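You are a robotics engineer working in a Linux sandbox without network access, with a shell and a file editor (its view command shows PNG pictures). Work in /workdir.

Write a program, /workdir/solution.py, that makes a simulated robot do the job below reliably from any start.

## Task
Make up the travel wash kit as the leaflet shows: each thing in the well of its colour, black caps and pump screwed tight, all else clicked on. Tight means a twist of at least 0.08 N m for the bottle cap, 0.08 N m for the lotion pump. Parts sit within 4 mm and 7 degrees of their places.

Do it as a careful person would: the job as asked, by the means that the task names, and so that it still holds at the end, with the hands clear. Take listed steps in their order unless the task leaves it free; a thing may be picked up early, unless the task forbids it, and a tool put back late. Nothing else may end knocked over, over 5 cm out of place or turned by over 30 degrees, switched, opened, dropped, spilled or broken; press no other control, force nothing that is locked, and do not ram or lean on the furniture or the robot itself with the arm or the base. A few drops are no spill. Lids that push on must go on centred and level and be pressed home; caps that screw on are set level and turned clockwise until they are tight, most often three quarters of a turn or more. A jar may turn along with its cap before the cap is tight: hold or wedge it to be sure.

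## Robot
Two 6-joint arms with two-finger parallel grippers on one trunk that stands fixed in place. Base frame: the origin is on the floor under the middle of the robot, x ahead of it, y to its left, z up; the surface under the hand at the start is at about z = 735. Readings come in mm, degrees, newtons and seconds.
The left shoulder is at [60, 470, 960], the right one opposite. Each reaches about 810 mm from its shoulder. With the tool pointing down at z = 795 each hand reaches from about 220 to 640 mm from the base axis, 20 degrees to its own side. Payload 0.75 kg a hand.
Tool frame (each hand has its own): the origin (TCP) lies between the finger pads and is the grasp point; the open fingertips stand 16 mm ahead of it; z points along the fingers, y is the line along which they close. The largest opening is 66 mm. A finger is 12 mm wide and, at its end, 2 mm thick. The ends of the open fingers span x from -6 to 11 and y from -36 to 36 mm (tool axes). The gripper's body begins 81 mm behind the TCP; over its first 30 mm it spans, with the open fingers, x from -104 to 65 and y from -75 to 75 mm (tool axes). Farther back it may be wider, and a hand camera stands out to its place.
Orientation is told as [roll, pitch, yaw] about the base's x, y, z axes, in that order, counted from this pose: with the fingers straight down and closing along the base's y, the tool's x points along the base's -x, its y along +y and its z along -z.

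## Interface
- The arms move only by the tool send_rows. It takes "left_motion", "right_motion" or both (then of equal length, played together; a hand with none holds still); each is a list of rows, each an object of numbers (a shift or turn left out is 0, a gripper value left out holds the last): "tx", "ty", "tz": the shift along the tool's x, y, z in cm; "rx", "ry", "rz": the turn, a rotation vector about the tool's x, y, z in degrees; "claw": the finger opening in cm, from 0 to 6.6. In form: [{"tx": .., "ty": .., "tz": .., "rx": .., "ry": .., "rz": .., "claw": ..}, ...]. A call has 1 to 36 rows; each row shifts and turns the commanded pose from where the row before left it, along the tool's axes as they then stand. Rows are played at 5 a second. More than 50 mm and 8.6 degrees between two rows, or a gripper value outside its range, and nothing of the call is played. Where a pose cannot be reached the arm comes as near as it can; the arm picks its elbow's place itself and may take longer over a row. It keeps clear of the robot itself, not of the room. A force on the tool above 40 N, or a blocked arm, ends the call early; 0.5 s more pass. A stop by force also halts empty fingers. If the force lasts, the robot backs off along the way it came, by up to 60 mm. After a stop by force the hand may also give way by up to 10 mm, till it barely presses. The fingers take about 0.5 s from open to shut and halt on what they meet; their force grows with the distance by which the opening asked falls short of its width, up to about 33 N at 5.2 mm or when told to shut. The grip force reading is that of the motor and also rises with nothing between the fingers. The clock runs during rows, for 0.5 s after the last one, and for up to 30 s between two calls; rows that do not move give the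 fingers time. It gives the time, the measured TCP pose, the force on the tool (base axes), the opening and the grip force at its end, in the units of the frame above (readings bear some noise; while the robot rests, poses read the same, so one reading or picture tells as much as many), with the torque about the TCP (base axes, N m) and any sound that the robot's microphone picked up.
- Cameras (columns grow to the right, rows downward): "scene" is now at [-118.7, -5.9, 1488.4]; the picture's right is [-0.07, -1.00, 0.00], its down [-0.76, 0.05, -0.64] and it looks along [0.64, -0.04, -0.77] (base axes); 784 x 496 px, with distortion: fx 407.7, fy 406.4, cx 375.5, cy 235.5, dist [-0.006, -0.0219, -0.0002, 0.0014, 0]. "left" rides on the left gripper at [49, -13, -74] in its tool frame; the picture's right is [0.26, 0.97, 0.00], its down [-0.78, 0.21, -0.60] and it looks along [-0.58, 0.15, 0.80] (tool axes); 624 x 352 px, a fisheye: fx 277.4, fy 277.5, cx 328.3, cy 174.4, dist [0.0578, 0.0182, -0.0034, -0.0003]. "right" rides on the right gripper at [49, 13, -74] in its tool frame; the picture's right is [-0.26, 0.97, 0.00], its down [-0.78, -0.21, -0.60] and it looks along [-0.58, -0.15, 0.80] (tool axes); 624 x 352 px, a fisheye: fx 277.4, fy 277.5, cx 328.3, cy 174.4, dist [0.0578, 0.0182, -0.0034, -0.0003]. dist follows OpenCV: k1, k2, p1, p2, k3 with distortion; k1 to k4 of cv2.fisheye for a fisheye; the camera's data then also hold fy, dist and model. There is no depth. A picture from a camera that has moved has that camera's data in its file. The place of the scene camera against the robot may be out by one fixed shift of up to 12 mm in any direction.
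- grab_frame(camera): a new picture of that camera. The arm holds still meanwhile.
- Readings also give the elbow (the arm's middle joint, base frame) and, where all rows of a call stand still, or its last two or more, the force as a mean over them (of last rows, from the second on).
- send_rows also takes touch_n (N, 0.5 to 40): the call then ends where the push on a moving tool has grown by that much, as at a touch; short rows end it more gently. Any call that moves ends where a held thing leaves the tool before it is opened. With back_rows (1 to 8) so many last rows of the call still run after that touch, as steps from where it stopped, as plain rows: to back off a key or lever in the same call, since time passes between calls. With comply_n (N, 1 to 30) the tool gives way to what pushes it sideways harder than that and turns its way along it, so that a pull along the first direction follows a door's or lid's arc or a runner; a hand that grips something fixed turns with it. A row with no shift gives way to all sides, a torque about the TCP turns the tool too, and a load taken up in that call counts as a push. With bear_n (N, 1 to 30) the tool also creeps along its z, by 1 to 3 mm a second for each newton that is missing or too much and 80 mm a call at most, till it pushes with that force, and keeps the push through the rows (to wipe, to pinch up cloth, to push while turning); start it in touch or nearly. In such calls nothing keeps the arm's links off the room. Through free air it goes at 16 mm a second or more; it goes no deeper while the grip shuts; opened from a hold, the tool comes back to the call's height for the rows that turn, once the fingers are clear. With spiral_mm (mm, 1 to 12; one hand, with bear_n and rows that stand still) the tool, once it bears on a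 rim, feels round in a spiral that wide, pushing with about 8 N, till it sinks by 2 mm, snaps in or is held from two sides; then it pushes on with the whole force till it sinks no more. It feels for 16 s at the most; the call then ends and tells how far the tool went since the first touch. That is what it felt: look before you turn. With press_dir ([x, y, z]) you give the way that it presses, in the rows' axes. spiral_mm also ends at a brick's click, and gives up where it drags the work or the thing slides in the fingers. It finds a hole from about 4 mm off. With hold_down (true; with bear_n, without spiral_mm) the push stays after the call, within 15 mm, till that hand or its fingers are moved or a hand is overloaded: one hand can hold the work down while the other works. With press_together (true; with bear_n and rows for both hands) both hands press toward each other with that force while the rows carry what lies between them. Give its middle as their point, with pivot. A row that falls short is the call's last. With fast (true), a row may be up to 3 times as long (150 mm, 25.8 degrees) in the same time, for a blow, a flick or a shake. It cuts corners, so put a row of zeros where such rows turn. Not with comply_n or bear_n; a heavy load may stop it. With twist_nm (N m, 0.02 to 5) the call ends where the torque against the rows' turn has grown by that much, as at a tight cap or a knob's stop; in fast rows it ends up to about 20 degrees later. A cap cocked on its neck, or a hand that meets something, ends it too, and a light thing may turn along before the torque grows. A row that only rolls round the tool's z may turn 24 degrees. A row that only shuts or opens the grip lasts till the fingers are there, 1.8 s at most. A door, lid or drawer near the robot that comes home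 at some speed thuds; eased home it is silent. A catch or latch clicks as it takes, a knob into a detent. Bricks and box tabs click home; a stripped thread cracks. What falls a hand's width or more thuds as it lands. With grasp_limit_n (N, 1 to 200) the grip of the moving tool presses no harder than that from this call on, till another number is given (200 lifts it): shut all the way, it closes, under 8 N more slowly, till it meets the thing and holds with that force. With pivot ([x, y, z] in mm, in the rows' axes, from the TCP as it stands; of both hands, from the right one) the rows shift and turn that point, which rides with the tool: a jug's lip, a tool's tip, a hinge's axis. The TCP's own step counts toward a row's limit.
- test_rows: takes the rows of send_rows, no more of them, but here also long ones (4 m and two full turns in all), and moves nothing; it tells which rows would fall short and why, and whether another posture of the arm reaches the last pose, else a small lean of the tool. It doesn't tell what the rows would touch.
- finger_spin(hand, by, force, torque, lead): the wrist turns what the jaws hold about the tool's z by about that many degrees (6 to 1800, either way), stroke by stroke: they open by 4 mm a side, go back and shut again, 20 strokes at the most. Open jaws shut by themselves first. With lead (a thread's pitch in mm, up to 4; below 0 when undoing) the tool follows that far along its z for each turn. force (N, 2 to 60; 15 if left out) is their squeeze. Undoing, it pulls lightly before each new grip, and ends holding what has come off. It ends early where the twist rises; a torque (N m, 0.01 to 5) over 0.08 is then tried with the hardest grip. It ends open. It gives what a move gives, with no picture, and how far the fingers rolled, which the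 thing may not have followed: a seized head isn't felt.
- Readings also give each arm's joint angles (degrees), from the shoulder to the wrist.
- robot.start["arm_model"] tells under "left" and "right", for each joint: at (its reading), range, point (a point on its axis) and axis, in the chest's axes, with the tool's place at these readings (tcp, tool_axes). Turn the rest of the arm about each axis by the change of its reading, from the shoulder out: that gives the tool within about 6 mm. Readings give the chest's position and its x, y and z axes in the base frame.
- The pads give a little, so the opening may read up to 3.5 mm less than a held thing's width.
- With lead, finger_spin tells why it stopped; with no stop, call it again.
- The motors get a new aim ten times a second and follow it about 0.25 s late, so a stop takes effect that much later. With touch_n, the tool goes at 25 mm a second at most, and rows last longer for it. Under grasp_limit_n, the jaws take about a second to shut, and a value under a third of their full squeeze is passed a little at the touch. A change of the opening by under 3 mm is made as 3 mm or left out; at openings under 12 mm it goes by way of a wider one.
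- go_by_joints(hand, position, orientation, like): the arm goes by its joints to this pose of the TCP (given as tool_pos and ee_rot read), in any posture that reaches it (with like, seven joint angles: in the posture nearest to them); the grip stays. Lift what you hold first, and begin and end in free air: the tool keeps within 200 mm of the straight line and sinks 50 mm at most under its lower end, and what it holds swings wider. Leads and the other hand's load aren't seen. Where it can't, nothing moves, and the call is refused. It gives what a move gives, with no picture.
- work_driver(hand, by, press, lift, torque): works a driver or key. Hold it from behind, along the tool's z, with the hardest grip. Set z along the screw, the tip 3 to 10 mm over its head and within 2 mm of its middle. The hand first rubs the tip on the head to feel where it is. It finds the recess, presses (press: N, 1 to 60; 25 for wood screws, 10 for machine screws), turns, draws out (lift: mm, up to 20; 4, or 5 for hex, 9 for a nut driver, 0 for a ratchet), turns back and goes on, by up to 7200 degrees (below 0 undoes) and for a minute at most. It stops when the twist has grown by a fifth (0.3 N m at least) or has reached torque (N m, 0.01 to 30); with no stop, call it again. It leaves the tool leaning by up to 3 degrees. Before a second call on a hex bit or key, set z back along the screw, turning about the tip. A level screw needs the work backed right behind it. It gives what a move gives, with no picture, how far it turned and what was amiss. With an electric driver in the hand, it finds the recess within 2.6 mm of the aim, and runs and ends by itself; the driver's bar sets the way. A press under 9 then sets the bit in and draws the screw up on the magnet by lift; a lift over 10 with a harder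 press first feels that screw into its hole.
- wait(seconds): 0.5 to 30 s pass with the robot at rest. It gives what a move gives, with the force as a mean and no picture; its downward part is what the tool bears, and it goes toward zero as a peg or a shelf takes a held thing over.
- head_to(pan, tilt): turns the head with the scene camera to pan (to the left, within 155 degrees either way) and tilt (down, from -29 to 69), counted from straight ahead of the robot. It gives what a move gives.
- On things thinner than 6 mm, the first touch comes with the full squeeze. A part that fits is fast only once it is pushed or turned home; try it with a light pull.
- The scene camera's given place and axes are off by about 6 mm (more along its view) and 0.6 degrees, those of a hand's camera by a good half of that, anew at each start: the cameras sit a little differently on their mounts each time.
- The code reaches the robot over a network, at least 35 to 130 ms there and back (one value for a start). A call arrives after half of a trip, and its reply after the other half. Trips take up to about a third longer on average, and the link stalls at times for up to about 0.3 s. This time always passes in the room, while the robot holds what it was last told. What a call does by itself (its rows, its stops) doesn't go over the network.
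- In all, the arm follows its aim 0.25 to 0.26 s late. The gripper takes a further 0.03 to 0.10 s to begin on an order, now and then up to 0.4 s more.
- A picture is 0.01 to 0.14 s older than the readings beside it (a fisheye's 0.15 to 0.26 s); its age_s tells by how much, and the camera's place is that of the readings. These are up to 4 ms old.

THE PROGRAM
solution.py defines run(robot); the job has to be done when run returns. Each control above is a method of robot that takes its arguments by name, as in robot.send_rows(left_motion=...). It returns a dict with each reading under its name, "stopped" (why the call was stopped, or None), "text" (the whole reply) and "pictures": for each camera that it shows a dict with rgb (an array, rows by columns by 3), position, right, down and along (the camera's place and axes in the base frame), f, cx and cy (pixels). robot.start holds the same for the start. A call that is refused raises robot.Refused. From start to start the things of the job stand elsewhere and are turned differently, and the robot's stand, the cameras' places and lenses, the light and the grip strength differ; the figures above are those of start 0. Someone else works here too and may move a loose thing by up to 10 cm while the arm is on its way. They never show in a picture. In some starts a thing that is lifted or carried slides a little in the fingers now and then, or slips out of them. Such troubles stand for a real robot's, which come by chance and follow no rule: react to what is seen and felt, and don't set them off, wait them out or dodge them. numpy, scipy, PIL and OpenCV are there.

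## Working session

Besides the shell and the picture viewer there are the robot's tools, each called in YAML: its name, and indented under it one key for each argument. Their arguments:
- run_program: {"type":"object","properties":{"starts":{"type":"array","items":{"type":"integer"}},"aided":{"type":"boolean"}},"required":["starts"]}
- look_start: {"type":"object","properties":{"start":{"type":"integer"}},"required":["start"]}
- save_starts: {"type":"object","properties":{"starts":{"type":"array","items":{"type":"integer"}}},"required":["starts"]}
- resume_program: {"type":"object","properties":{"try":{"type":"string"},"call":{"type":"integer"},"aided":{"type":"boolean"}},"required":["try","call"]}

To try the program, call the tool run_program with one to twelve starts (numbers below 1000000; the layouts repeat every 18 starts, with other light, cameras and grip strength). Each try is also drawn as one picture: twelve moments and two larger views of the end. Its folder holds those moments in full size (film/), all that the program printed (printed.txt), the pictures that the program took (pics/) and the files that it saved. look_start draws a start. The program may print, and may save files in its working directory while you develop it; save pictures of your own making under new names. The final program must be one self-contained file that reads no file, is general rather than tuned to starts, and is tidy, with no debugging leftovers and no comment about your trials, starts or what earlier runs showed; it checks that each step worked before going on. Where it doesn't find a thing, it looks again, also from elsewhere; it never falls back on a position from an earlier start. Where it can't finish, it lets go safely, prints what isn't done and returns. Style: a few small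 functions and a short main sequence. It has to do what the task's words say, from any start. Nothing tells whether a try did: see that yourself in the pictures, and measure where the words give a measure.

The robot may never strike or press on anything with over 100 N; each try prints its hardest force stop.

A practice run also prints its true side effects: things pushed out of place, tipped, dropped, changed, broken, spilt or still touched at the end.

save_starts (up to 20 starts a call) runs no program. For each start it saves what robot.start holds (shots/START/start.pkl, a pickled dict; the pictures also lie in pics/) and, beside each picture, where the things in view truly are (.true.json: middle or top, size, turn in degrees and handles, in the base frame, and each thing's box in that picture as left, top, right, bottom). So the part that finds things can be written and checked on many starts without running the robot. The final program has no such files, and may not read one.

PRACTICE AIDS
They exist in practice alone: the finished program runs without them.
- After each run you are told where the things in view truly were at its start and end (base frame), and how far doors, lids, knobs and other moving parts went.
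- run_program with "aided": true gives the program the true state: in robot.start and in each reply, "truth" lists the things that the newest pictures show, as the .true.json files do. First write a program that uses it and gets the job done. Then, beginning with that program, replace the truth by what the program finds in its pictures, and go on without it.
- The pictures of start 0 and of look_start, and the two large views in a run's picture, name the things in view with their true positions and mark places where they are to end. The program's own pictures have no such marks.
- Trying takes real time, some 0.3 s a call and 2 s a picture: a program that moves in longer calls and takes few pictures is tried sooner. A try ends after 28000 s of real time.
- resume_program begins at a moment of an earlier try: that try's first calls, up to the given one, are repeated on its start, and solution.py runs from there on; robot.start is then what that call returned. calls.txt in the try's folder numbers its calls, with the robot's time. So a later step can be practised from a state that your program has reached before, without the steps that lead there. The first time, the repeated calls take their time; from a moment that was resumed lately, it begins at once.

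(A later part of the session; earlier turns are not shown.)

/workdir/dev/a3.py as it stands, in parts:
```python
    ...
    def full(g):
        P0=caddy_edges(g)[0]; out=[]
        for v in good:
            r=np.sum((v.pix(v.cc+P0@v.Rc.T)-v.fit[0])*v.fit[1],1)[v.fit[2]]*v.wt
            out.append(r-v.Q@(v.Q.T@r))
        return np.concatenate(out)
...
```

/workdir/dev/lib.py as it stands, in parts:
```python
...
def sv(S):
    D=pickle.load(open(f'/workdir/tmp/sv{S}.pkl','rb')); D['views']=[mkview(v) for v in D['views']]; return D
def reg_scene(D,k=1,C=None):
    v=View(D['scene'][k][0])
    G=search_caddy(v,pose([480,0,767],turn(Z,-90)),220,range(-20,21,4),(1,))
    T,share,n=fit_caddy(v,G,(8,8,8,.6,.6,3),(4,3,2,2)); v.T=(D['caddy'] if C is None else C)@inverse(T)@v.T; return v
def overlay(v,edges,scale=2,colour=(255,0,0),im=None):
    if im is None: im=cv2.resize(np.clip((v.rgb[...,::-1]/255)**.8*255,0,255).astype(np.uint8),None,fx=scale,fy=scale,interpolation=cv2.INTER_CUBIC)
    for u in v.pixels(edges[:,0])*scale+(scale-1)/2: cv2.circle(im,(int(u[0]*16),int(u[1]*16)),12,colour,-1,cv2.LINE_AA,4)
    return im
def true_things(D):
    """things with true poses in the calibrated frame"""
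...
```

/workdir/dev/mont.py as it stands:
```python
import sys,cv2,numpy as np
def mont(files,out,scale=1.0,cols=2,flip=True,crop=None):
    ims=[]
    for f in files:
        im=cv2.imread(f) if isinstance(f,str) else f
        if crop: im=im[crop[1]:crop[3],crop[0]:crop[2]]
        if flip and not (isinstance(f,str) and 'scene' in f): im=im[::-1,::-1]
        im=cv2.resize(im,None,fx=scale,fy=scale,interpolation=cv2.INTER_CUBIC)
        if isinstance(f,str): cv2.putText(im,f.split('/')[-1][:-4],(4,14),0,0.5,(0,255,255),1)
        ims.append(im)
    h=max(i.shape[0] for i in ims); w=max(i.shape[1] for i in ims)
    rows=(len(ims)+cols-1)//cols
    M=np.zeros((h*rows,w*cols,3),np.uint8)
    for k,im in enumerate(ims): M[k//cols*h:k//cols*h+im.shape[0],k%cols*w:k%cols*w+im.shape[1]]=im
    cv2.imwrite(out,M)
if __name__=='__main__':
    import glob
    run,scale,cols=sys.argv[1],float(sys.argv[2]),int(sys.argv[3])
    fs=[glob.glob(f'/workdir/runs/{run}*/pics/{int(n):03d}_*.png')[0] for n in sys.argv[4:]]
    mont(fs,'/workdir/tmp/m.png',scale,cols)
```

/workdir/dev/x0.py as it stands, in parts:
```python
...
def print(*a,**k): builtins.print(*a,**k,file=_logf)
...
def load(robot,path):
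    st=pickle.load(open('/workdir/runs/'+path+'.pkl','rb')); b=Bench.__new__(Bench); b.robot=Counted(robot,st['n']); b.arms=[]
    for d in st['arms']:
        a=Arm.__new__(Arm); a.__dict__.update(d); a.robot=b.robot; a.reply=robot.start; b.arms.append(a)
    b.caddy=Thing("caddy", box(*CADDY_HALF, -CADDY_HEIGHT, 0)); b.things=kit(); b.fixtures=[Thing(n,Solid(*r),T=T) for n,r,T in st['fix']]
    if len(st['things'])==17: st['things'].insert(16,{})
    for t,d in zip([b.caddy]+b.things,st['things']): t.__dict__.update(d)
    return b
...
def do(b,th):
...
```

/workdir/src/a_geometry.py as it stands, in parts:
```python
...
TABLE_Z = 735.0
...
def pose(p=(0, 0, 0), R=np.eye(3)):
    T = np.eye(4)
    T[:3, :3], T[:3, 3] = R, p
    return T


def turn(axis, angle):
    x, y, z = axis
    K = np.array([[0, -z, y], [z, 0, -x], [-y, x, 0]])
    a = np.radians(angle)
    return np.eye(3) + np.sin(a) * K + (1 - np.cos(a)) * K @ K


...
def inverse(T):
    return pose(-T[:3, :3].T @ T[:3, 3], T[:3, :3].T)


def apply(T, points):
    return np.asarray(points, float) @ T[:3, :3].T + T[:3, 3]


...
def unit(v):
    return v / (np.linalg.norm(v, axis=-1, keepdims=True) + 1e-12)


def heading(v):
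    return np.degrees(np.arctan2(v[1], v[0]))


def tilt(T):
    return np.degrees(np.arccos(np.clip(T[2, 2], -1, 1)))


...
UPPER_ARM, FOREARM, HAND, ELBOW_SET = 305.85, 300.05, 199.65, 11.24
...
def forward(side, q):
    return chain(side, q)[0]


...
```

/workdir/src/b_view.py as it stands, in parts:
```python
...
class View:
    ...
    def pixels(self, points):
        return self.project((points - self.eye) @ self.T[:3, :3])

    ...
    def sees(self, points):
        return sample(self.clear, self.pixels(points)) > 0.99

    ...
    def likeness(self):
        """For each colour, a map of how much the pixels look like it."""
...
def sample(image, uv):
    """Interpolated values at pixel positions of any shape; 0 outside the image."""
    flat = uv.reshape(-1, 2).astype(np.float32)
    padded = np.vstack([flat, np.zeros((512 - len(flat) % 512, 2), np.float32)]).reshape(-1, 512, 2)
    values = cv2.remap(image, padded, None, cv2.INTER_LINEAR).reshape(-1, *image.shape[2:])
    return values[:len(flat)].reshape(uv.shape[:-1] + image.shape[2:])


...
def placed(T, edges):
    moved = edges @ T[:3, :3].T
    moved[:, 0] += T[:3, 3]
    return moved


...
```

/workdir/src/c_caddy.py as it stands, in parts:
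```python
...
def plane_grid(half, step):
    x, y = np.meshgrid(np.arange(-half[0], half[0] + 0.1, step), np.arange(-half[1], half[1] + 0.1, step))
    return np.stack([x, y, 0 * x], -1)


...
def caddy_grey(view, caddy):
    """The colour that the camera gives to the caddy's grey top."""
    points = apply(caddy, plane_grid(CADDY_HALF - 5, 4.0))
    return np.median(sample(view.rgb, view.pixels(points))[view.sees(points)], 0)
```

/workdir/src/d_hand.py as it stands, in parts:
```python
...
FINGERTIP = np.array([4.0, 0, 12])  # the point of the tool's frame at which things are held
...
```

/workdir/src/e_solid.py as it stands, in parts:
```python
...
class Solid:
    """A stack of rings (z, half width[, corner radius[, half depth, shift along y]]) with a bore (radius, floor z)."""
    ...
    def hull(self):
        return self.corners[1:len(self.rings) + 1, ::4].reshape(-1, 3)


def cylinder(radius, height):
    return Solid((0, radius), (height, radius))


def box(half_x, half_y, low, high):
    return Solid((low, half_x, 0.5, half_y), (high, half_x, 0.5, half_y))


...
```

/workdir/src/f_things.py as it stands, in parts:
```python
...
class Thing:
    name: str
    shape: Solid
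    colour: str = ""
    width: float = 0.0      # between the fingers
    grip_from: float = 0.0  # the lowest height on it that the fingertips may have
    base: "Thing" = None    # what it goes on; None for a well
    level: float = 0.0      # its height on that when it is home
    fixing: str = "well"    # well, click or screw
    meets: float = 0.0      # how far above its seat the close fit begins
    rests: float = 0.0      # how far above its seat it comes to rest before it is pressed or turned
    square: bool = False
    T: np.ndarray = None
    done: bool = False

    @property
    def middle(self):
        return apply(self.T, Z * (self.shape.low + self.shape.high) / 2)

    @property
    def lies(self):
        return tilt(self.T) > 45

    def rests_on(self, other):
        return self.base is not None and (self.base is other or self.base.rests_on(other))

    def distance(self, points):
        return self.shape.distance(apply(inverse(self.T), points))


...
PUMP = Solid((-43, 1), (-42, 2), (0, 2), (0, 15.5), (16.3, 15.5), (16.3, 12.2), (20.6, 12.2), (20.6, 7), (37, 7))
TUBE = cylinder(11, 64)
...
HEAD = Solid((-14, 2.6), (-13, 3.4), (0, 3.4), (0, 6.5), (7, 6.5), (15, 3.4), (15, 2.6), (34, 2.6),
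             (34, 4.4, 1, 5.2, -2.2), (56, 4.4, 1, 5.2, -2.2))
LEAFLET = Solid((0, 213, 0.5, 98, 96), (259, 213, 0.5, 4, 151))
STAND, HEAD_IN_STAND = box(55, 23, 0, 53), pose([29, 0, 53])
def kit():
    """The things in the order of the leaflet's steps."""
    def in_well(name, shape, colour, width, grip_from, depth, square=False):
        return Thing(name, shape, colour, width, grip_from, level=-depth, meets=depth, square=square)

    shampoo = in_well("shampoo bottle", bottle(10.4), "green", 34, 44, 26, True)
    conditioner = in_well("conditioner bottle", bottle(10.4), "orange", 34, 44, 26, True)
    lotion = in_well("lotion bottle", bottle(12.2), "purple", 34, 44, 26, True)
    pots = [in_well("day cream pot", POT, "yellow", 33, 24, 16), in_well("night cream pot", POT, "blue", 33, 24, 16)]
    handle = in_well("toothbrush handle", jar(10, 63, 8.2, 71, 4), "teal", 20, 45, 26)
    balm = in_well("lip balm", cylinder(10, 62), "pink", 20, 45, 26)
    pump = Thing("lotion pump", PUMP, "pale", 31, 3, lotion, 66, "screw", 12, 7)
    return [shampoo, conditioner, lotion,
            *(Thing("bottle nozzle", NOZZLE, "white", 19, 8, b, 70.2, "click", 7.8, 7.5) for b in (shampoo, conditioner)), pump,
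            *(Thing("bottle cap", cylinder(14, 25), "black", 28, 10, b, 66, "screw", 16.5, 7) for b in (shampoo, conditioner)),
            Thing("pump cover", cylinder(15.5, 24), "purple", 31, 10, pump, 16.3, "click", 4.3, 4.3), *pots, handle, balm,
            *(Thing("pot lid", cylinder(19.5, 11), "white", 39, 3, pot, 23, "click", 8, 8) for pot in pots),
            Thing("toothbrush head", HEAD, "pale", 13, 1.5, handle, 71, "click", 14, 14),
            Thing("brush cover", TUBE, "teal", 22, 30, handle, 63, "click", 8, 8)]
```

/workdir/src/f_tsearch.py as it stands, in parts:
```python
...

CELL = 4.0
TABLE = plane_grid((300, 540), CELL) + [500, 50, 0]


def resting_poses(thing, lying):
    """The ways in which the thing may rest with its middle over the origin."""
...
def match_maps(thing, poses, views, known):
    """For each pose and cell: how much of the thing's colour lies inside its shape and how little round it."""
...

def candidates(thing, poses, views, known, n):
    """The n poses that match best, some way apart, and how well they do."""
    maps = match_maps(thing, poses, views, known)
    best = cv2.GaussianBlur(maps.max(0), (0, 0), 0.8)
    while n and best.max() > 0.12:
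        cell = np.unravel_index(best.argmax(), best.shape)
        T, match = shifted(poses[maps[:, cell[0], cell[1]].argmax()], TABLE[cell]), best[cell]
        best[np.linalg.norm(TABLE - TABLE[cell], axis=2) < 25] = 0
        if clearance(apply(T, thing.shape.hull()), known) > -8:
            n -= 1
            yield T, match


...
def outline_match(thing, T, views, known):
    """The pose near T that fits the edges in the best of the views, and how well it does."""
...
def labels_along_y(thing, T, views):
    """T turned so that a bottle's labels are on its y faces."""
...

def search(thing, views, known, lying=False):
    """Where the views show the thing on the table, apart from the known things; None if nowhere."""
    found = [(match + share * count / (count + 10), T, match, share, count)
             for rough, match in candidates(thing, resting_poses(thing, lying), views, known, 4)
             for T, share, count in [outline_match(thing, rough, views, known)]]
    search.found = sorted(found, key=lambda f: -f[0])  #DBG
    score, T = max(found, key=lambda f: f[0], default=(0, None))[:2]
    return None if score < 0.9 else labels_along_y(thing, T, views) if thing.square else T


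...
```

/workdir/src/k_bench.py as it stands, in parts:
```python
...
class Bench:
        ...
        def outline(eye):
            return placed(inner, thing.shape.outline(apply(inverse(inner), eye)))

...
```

View /workdir/tmp/m.png

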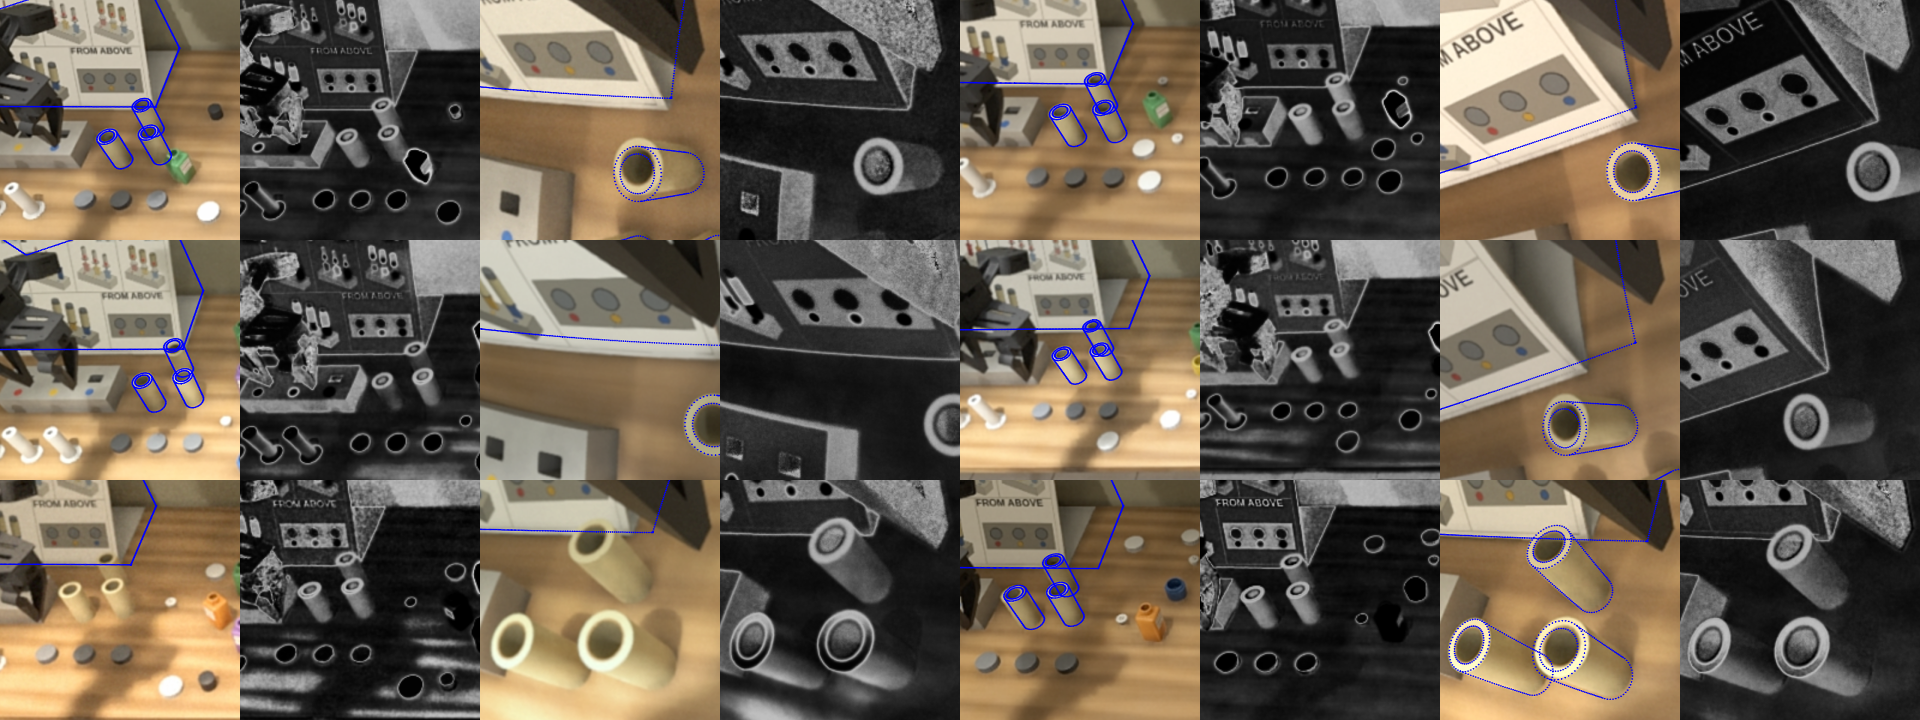

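```bash
cd /workdir && python3 - <<'E'
s=open('src/f_tsearch.py').read()
s=s.replace('''def candidates(thing, poses, views, known, n):
    """The n poses that match best, some way apart, and how well they do."""
    maps = match_maps(thing, poses, views, known)
    best = cv2.GaussianBlur(maps.max(0), (0, 0), 0.8)
    while n and best.max() > 0.12:''','''def candidates(thing, poses, views, known, region, n=5):
    """The n poses in a region of the table that match best, some way apart, and how well they do."""
    maps = match_maps(thing, poses, views, known)
    best = cv2.GaussianBlur(maps.max(0), (0, 0), 0.8) * region
    while n and best.max() > 0.1:''')
s=s[:s.index('def search(')]+'''def search(thing, views, known, region, lying=False):
    """Where the views show the thing in a region of the table, apart from the known things; None if nowhere."""
    found = [(match + share * count / (count + 10), T, match, share, count)
             for rough, match in candidates(thing, resting_poses(thing, lying), views, known, region)
             for T, share, count in [outline_match(thing, rough, views, known)]]
    search.found = sorted(found, key=lambda f: -f[0])  #DBG
    score, T = max(found, key=lambda f: f[0], default=(0, None))[:2]
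    return None if score < thing.sure_at else labels_along_y(thing, T, views) if thing.square else T


def search_leaflets(view, caddy):
    """The leaflet behind the caddy and the neighbour's one to the left of it."""
    board = np.pad(np.full((60, 84), 1 / 60 / 84, np.float32), 3, constant_values=-1 / 900)
    paper = view.likeness["grey"] * np.minimum(view.rgb.mean(2) / np.mean(view.grey), 1)
    sheet, feet = plane_grid((162.5, 1100), 5.0).swapaxes(0, 1) + 150 * X, caddy[0, 3] + np.arange(40, 170, 4)
    match = np.array([cv2.matchTemplate(sample(paper, view.pixels(apply(pose([x, 0, TABLE_Z], turn(Y, -60)), sheet))), board, cv2.TM_CCORR)[0]
                      for x in feet])
    y = 5.0 * np.arange(match.shape[1]) - 877.5
    places = [np.unravel_index((match - ~where).argmax(), match.shape) for where in (abs(y - caddy[1, 3]) < 200, y > caddy[1, 3] + 450)]
    return [Thing("leaflet", LEAFLET, T=pose([feet[i], y[k], TABLE_Z], turn(Z, -90))) for i, k in places]


def hollowness(tube, T, views):
    """How much darker than its wall the tube's end at the origin of T looks, summed over the views that face it."""
    total = 0.0
    for view in views:
        end, wall = apply(T, 3 * CROSS), apply(T, 32 * Z + 3 * CROSS) + 11 * Z
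        facing = -unit(view.eye - end[0]) @ T[:3, 2]
        if facing > 0.3 and view.sees(end).all() and view.sees(wall).all():
            light = [sample(view.rgb, view.pixels(points)).mean() for points in (end, wall)]
            hollowness.log.append((round(facing, 2), round(np.linalg.norm(view.eye - end[0])), round(float(light[0] / light[1]), 2)))  #DBG
            total += facing * (0.5 - light[0] / light[1]) * view.focal[0] / np.linalg.norm(view.eye - end[0])
    return total
'''
s=s.replace("CELL = 4.0\n","CELL = 4.0\nCROSS = np.array([0 * X, X, Y, -X, -Y])\n")
open('src/f_tsearch.py','w').write(s)
s=open('src/f_things.py').read()
s=s.replace("    square: bool = False\n","    square: bool = False\n    sure_at: float = 0.85   # how well a picture has to match it\n")
s=s.replace('''"click", 14, 14),''','''"click", 14, 14, sure_at=0.75),''')
s+='''

def neighbours_things():
    tube, disc = Solid((0, 18), (80, 18), bore=(13, 5)), cylinder(18, 8)
    return [Thing("neighbour's", shape, colour, sure_at=0.55) for shape, colour in 3 * [(tube, "beige")] + 3 * [(disc, "grey")]]
'''
open('src/f_things.py','w').write(s)
E
cat > dev/g1.py <<'E'
import sys,pickle; sys.path.insert(0,'/workdir/dev')
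from lib import *
mode=sys.argv[1]; pics=[]
for S in map(int,sys.argv[2:]):
    D=sv(S); true=true_things(D); sc=reg_scene(D); t0=time.time()
    sc.grey=caddy_grey(sc,D['caddy'])
    for k,v in enumerate(D['views']): v.grey=caddy_grey(D['views'][0 if v.side=='left' else 6],D['caddy'])
    views=[sc]+(D['views'][12:] if 'h' in mode else [])
    caddy=Thing('caddy',box(115,65,-32,0),T=D['caddy']); L=search_leaflets(sc,caddy.T); known=[caddy]+L
    print('==',S,[l.T[:2,3] for l in L[:2]])
    things=kit(); nb=neighbours_things(); out=[]
    front=TABLE[...,0]>L[0].T[0,3]-335; ours=front&(TABLE[...,1]<L[1].T[1,3]-190); theirs=front&(TABLE[...,1]>L[1].T[1,3]-350)
    for th in sorted(things+nb,key=lambda t:(t.shape is HEAD,t in nb,t.colour in('white','black','pale'),-t.shape.radius)):
        T=search(th,views,known,theirs if th in nb else ours,lying=th.shape is PUMP or th.shape is TUBE); f=search.found
        tr=[t for t in true if t.name==th.name and t.T is not None]
        if T is not None: th.T=T; known.append(th)
        if th in nb:
            out.append(f'{th.colour[0]}{f[0][0]:.2f}@{f[0][1][0,3]-L[1].T[0,3]:.0f},{f[0][1][1,3]-L[1].T[1,3]:.0f}' if f else 'none'); continue
        def err(T): return min((np.linalg.norm((T-t.T)[:2,3]) for t in tr),default=-1)
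        e=err(f[0][1]) if f else -1; yaw=''
        if th.square and T is not None: yaw=round((heading(T[:3,0])-heading(tr[0].T[:3,0])+90)%180-90)
        wrong=[x[0] for x in f if err(x[1])>15] if tr else [x[0] for x in f[1:] if np.linalg.norm((x[1]-f[0][1])[:2,3])>25]
        bad=T is None or e>10 or (yaw and abs(yaw)>8) or (wrong and f[0][0]-max(wrong)<.2) or f[0][0]<th.sure_at+.1
        if bad or 'v' in mode: print('  ',th.name,'NONE' if T is None else '','err',round(e,1),yaw,'|',*[f"{x[0]:.2f}({x[2]:.2f},{x[3]:.2f},{x[4]})@{x[1][0,3]:.0f},{x[1][1,3]:.0f}" for x in f[:3]])
        if th.shape is HEAD and T is not None: known.append(Thing('stand',STAND,T=T@inverse(HEAD_IN_STAND)))
        if th.shape is TUBE and T is not None:
            for E in (T,T@pose(64*Z,turn(X,180))):
                hollowness.log=[]; h=hollowness(th,E,views+D['views'][:12]); print('     end',round(h,2),hollowness.log)
    print('  ',*out,'t',round(time.time()-t0,1))
    if 'p' in mode:
        v=sc; im=None
        for th in known[1:]:
            if th.shape.high<500: im=overlay(v,placed(th.T,th.shape.outline(apply(inverse(th.T),v.eye))),im=im)
        pics.append(im[340:700,280:1220])
if pics: mont(pics,'/workdir/tmp/m.png',1,2,flip=False)
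E
(python3 dev/g1.py h 18 19 20 21 22 > tmp/a.txt 2>&1 &  python3 dev/g1.py h 23 24 25 26 > tmp/b.txt 2>&1; wait; cat tmp/a.txt tmp/b.txt | sed 's/np.float64//g')
```

```text
== 18 [array([565.49, -62.5 ]), array([557.49, 662.5 ])]
     end 0.06 [((0.39), 302, 0.33)]
     end -0.23 [((0.56), 413, 0.65), ((0.41), 270, 0.91)]
   b1.05@-130,-267 b0.96@-140,-191 b0.86@-61,-232 g1.38@-230,-287 g1.35@-228,-219 g1.34@-229,-151 t 14.1
== 19 [array([600.31,  17.5 ]), array([588.31, 667.5 ])]
     end -0.11 [((0.58), 341, 0.73)]
     end -0.24 [((0.7), 396, 0.99)]
   toothbrush head  err -1  | 0.83(0.36,0.48,635)@558,-346 0.67(0.26,0.41,519)@585,-352 0.64(0.27,0.38,405)@420,-110
   b1.04@-55,-227 b0.94@-125,-265 b0.91@-134,-190 g1.32@-228,-290 g1.31@-224,-151 g1.29@-220,-217 t 18.6
== 20 [array([ 566.8, -142.5]), array([550.8, 607.5])]
     end -0.07 [((0.36), 846, 0.96)]
     end 0.07 [((0.32), 280, 0.27)]
   b0.97@-124,-262 b1.02@-50,-224 b0.76@-135,-188 g1.49@-223,-285 g1.46@-224,-217 g1.38@-224,-149 t 18.9
== 21 [array([604.2,   7.5]), array([592.2, 657.5])]
     end -0.06 [((0.33), 859, 0.94)]
     end 0.18 [((0.37), 290, 0.42), ((0.53), 309, 0.19)]
   b0.85@-125,-207 b0.84@-136,-132 b0.58@-58,-168 g1.34@-225,-161 g1.27@-226,-93 g1.18@-223,-228 t 19.1
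== 22 [array([607.04,  17.5 ]), array([607.04, 692.5 ])]
   lotion bottle  err 4.3 90 | 1.12(0.41,0.76,123)@396,195 0.69(0.22,0.52,113)@383,194 0.46(0.18,0.33,66)@415,201
     end -0.09 [((0.4), 867, 0.96)]
     end 0.25 [((0.69), 427, 0.21), ((0.44), 261, 0.24)]
   b0.84@-133,-246 b0.95@-62,-212 b0.77@-143,-171 g1.28@-232,-130 g1.25@-232,-199 g1.13@-230,-267 t 18.3
== 23 [array([606.44,  27.5 ]), array([602.44, 662.5 ])]
     end 0.0 []
     end 0.01 [((0.36), 929, 0.59), ((0.74), 423, 0.51), ((0.75), 444, 0.54), ((0.6), 446, 0.45), ((0.67), 299, 0.48), ((0.74), 331, 0.47)]
   b0.94@-134,-213 b0.95@-65,-181 b0.89@-145,-138 g1.45@-233,-166 g1.25@-234,-97 g1.22@-232,-233 t 13.8
== 24 [array([602.57,  -2.5 ]), array([610.57, 717.5 ])]
     end 0.06 [((0.45), 337, 0.32)]
     end -0.19 [((0.34), 372, 1.02), ((0.39), 396, 0.98), ((0.72), 460, 0.47), ((0.83), 462, 0.39)]
   b0.96@-66,-234 b0.91@-137,-270 b0.90@-146,-194 g1.31@-236,-221 g1.24@-234,-290 g1.19@-238,-153 t 18.3
== 25 [array([601.87,  -7.5 ]), array([605.87, 652.5 ])]
     end 0.0 []
     end 0.63 [((0.3), 931, 0.53), ((0.75), 480, 0.29), ((0.32), 343, 0.5), ((0.7), 352, 0.33), ((0.8), 376, 0.24), ((0.74), 436, 0.3), ((0.84), 449, 0.24), ((0.63), 316, 0.37)]
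   b0.94@-64,-173 b0.91@-134,-205 b0.92@-142,-134 g1.30@-233,-156 g1.27@-233,-210 g1.22@-233,-87 t 18.5
== 26 [array([ 600.57, -127.5 ]), array([604.57, 607.5 ])]
     end -0.04 [((0.34), 931, 0.77)]
     end 0.15 [((0.4), 490, 0.21), ((0.48), 501, 0.19)]
   b1.03@-130,-259 b1.04@-57,-227 b0.87@-140,-188 g1.30@-229,-211 g1.27@-230,-280 g1.22@-227,-146 t 19.7
```

```bash
cd /workdir && cat > tmp/v14.py <<'E'
import sys,pickle; sys.path.insert(0,'/workdir/dev')
from lib import *
rows=[]
for S in map(int,sys.argv[1:]):
    D=sv(S); true=true_things(D); sc=reg_scene(D); sc.grey=caddy_grey(sc,D['caddy'])
    for k,v in enumerate(D['views']): v.grey=caddy_grey(D['views'][0 if v.side=='left' else 6],D['caddy'])
    known=[Thing('caddy',box(115,65,-32,0),T=D['caddy'])]+[t for t in true if t.T is not None]
    th=kit()[16]; T=search(th,[sc]+D['views'][15:],known,TABLE[...,0]>240,True); p=apply(T,32*Z); row=[]
    vs=[v for v in D['views'] if v.sees(apply(T,TUBE.hull())).mean()>.9]
    for v in sorted(vs,key=lambda v:-abs(unit(v.eye-p)@T[:3,2]))[:7]:
        c=v.pixels(p); r=int(45*v.focal[0]/np.linalg.norm(v.eye-p)); g=-np.stack(np.meshgrid(np.linspace(-r,r,150),np.linspace(-r,r,150)),-1)+c
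        row.append(sample(v.rgb,g)[...,::-1].astype(np.uint8))
    rows.append(np.hstack(row+[np.zeros((150,150,3),np.uint8)]*(7-len(row))))
cv2.imwrite('/workdir/tmp/m.png',np.vstack(rows))
E
python3 tmp/v14.py 19 23 24 25
```

```text
(no output)
```

View /workdir/tmp/m.png

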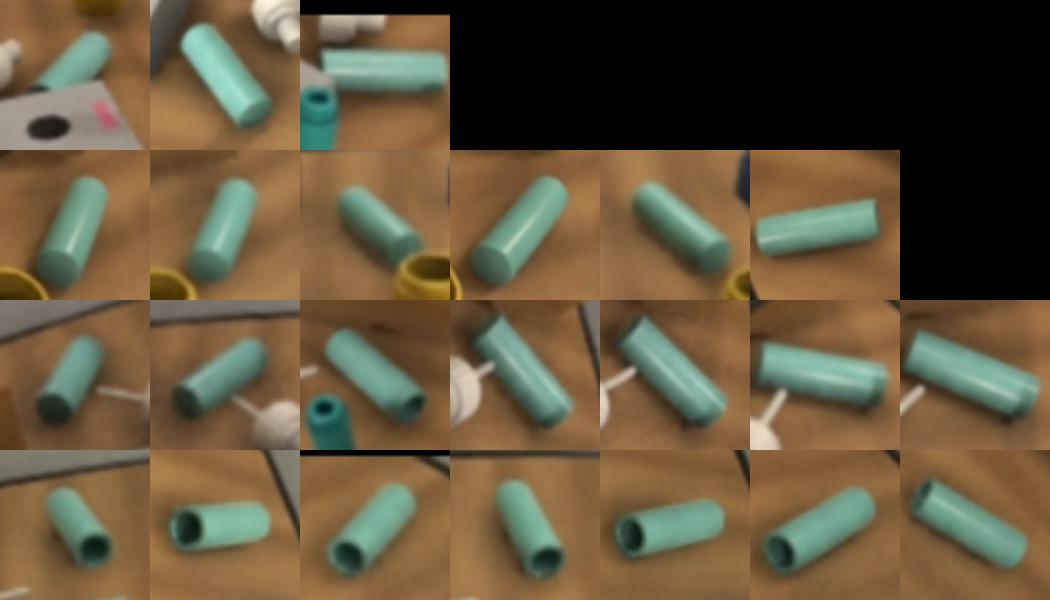

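```bash
cd /workdir
cat > tmp/v15.py <<'E'
import sys,pickle; sys.path.insert(0,'/workdir/dev')
from lib import *
for run in sys.argv[1:]:
  L=pickle.load(open(glob.glob(f'/workdir/runs/{run}*')[0]+'/log.pkl','rb'))
  for tag,d in L:
    if 'stroke' in tag:
        s=d['side']; r=d['r']; T=forward(s,d['q']); F=np.array(r[s+'_contact_force']); M=np.array(r[s+'_moment'])
        Mw=M+np.cross(T[:3,2]*HAND/1000,F); Mc=M+np.cross((T[:3,3]-apply(T,FINGERTIP))/1000,F)
        print(tag,s[0],'lean',round(180-tilt(T)),'F',F,'Mz',M[2],'Mc',round(Mc[2],2),'Mwz',round(Mw[2],2),'Mroll',round(-M@T[:3,2],2),'dz',round(T[2,3]-d['target'][2,3],1),'w',r[s+'_grip_width'],(r['stopped'] or '')[:20])
E
python3 tmp/v15.py 019 020
```

```text
   stroke 143 143 r lean 21 F [-10.9 -12.5  19.4] Mz 0.19 Mc 0.2 Mwz -0.97 Mroll 0.14 dz -0.1 w 29.8 
   stroke 143 286 r lean 20 F [-12.5  -7.9  18.4] Mz 0.2 Mc 0.21 Mwz -0.79 Mroll 0.09 dz -2.0 w 29.5 
   stroke 143 429 r lean 20 F [-13.3  -7.8  18.6] Mz 0.2 Mc 0.21 Mwz -0.83 Mroll 0.08 dz -1.8 w 28.9 
   stroke 143 572 r lean 20 F [-12.3  -8.3  18. ] Mz 0.19 Mc 0.2 Mwz -0.81 Mroll 0.08 dz -1.7 w 29.5 
   stroke 143 715 r lean 20 F [-6.8 -2.  18.4] Mz 0.08 Mc 0.08 Mwz -0.35 Mroll 0.08 dz -2.2 w 29.2 
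   stroke 143 858 r lean 20 F [-10.5  -5.9  17.2] Mz 0.17 Mc 0.17 Mwz -0.63 Mroll 0.05 dz -1.8 w 29.5 
   stroke 116 974 r lean 19 F [5.6 8.2 2.1] Mz -0.09 Mc -0.09 Mwz 0.55 Mroll 0.02 dz -8.0 w 0.0 stopped in row 26 (r
   stroke 17 991 r lean 22 F [-9.8 -5.7  1. ] Mz -0.05 Mc -0.05 Mwz 0.52 Mroll 0.06 dz -0.8 w 28.9 stopped in row 7 (ri
   stroke 96 96 l lean 29 F [-11.6   9.3  19.4] Mz 0.14 Mc 0.17 Mwz -0.97 Mroll 0.03 dz -0.2 w 26.6 
   stroke 96 191 l lean 28 F [-12.6   9.8  17.8] Mz 0.16 Mc 0.19 Mwz -1.04 Mroll -0.04 dz -0.6 w 26.7 
   stroke 96 287 l lean 29 F [-13.4   9.9  18.5] Mz 0.1 Mc 0.13 Mwz -1.18 Mroll -0.03 dz -0.6 w 26.8 
   stroke 95 383 l lean 29 F [-13.4  10.8  18.5] Mz 0.15 Mc 0.18 Mwz -1.13 Mroll 0.02 dz -0.9 w 26.8 
   stroke 96 478 l lean 29 F [-13.4  10.1  18.1] Mz 0.17 Mc 0.2 Mwz -1.12 Mroll 0.06 dz -0.3 w 26.6 
   stroke 96 574 l lean 28 F [-13.1  10.   18.5] Mz 0.14 Mc 0.17 Mwz -1.11 Mroll 0.0 dz -0.7 w 26.6 
   stroke 96 670 l lean 29 F [-12.5  10.6  19.5] Mz 0.13 Mc 0.16 Mwz -1.07 Mroll 0.01 dz 0.2 w 26.6 
   stroke 96 765 l lean 29 F [-13.1   9.6  18.1] Mz 0.12 Mc 0.15 Mwz -1.13 Mroll -0.03 dz -1.1 w 26.6 
   stroke 96 861 l lean 29 F [-11.3   8.8  18.3] Mz 0.15 Mc 0.18 Mwz -0.94 Mroll -0.01 dz -0.0 w 26.8 
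   stroke 95 956 l lean 29 F [-10.4   6.1  15.5] Mz 0.49 Mc 0.51 Mwz -0.5 Mroll 0.22 dz -7.0 w 26.2 
   stroke 96 1052 l lean 28 F [-10.6   8.3  14.5] Mz 0.34 Mc 0.36 Mwz -0.67 Mroll 0.09 dz -10.6 w 26.4 
   stroke 95 1147 l lean 28 F [-10.2   6.4  15.5] Mz 0.37 Mc 0.39 Mwz -0.6 Mroll 0.09 dz -10.0 w 26.4 
   stroke 95 1242 l lean 28 F [-8.5  5.5 13.6] Mz 0.45 Mc 0.47 Mwz -0.36 Mroll 0.27 dz -10.0 w 26.6 
   stroke 95 1337 l lean 28 F [-9.3  5.5 13.1] Mz 0.41 Mc 0.43 Mwz -0.47 Mroll 0.17 dz -9.9 w 26.6 
   stroke 95 1432 l lean 28 F [-9.   5.7 13.7] Mz 0.44 Mc 0.46 Mwz -0.42 Mroll 0.21 dz -9.9 w 26.7 
   stroke 95 1527 l lean 28 F [-4.4  2.9 15.2] Mz 0.44 Mc 0.45 Mwz 0.02 Mroll 0.3 dz -10.3 w 26.7 
   stroke 138 138 r lean 20 F [-12.4 -15.1  17.3] Mz 0.16 Mc 0.17 Mwz -1.18 Mroll 0.05 dz -2.3 w 26.8 
   stroke 138 275 r lean 20 F [-2.8 -4.3  9.4] Mz 0.17 Mc 0.17 Mwz -0.18 Mroll -0.09 dz -6.2 w 26.2 
   stroke 138 413 r lean 21 F [-10.3 -14.   18.6] Mz 0.18 Mc 0.19 Mwz -1.03 Mroll 0.08 dz -3.8 w 26.4 
   stroke 138 551 r lean 20 F [ -9.8 -12.4  15.5] Mz 0.15 Mc 0.16 Mwz -0.94 Mroll -0.0 dz -1.7 w 26.8 
   stroke 138 689 r lean 21 F [ -9.2 -13.1  18.5] Mz 0.11 Mc 0.12 Mwz -1.02 Mroll 0.02 dz -2.0 w 26.2 
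   stroke 138 826 r lean 21 F [-10.2 -11.6  15.9] Mz 0.18 Mc 0.19 Mwz -0.89 Mroll 0.06 dz -2.4 w 26.8 
   stroke 137 964 r lean 20 F [ -7.7 -10.1  12.5] Mz 0.36 Mc 0.37 Mwz -0.52 Mroll 0.14 dz -10.1 w 26.2 
   stroke 136 1100 r lean 20 F [-12.2 -10.9  12.5] Mz 0.54 Mc 0.55 Mwz -0.51 Mroll 0.3 dz -12.4 w 25.3 
   stroke 136 1236 r lean 20 F [-12.3 -11.6  12.6] Mz 0.54 Mc 0.55 Mwz -0.56 Mroll 0.32 dz -12.3 w 25.9 
   stroke 137 1373 r lean 20 F [-13.  -13.1  12.2] Mz 0.48 Mc 0.49 Mwz -0.73 Mroll 0.27 dz -12.2 w 26.1 
   stroke 137 1509 r lean 20 F [-12.4 -12.   11.8] Mz 0.49 Mc 0.5 Mwz -0.64 Mroll 0.28 dz -12.5 w 25.9 
```

```bash
cd /workdir && ls runs/ && ls start0 start0/pics && ls runs/00[1-4]*/pics | head -40
```

```text
002_start1
003_start0
004_start0
004_start1
004_start2
004_start5
005_start0
005_start1
005_start6
006_start0
007_start4
007_start5
008_start4
009_start4
010_start0
011_start0
012_start0
013_start0
014_start0
015_start0
016_start0
017_start0
018_start0
019_start0
020_start0
021_start18
021_start19
021_start20
021_start21
021_start22
021_start23
021_start24
021_start25
021_start26
start0:
pics

start0/pics:
000_left.json
000_left.png
000_right.json
000_right.png
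000_scene.json
000_scene.png
runs/002_start1/pics:
000_left.json
000_left.png
000_right.json
000_right.png
000_scene.json
000_scene.png

runs/003_start0/pics:
000_left.json
000_left.png
000_right.json
000_right.png
000_scene.json
000_scene.png
008_right.json
008_right.png
011_right.json
011_right.png
014_right.json
014_right.png
018_right.json
018_right.png
021_right.json
021_right.png
025_right.json
025_right.png
028_right.json
028_right.png
032_right.json
032_right.png
037_left.json
037_left.png
040_left.json
040_left.png
044_scene.json
044_scene.png

runs/004_start0/pics:
000_left.json
```

```bash
cd /workdir && python3 - <<'E'
import sys; sys.path.insert(0,'dev')
from mont import mont
import cv2,glob
f=sorted(glob.glob('runs/003_start0/pics/0[0-4]?_right.png'))[1:]
mont([cv2.imread(x) for x in f],'tmp/m.png',.7,3,flip=True)
print(f)
E
```

```text
['runs/003_start0/pics/008_right.png', 'runs/003_start0/pics/011_right.png', 'runs/003_start0/pics/014_right.png', 'runs/003_start0/pics/018_right.png', 'runs/003_start0/pics/021_right.png', 'runs/003_start0/pics/025_right.png', 'runs/003_start0/pics/028_right.png', 'runs/003_start0/pics/032_right.png']
```

View /workdir/tmp/m.png

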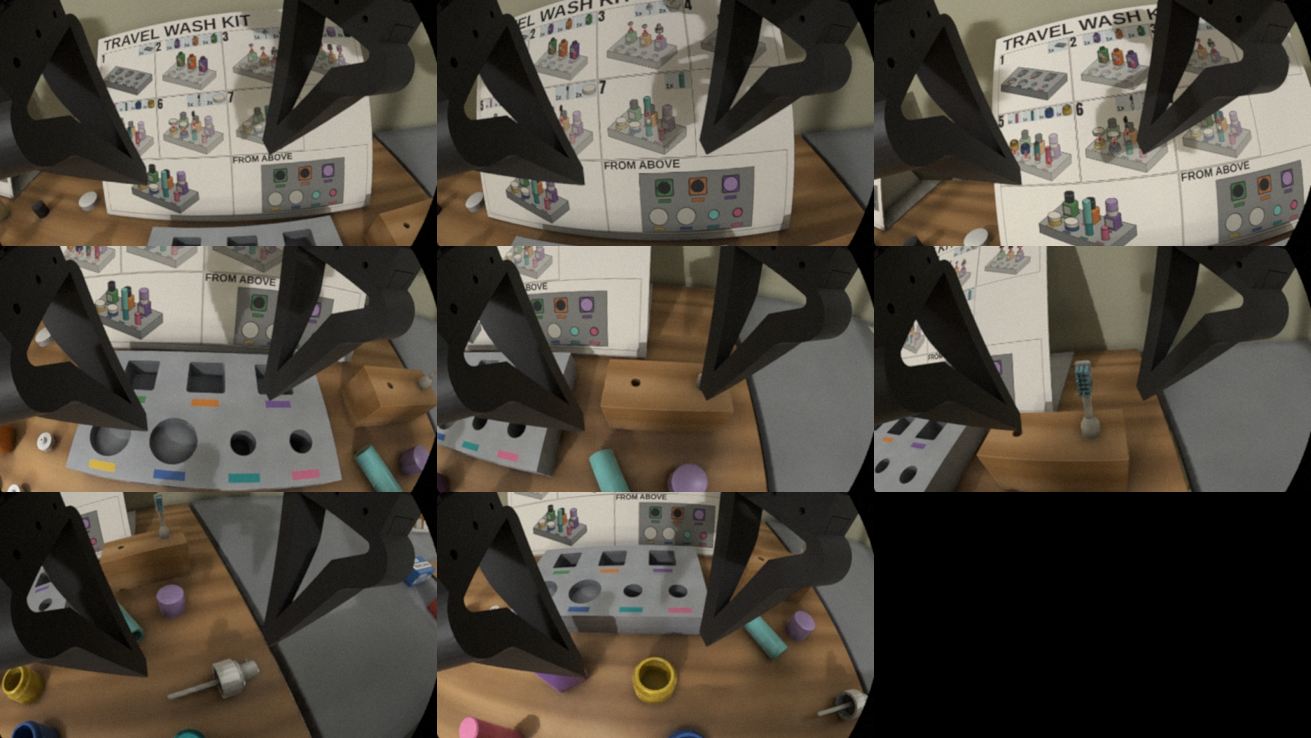

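```bash
cd /workdir && python3 - <<'E'
import cv2,numpy as np
a=cv2.imread('runs/003_start0/pics/014_right.png')[::-1,::-1]; b=cv2.imread('runs/003_start0/pics/011_right.png')[::-1,::-1]
c=lambda m,x,y:cv2.resize((255*(m[y:y+125,x:x+160]/255)**.7).astype(np.uint8),None,fx=4,fy=4,interpolation=cv2.INTER_CUBIC)
cv2.imwrite('tmp/m.png',np.hstack([c(a,275,125),c(b,255,105)]))
E
```

```text
(no output)
```

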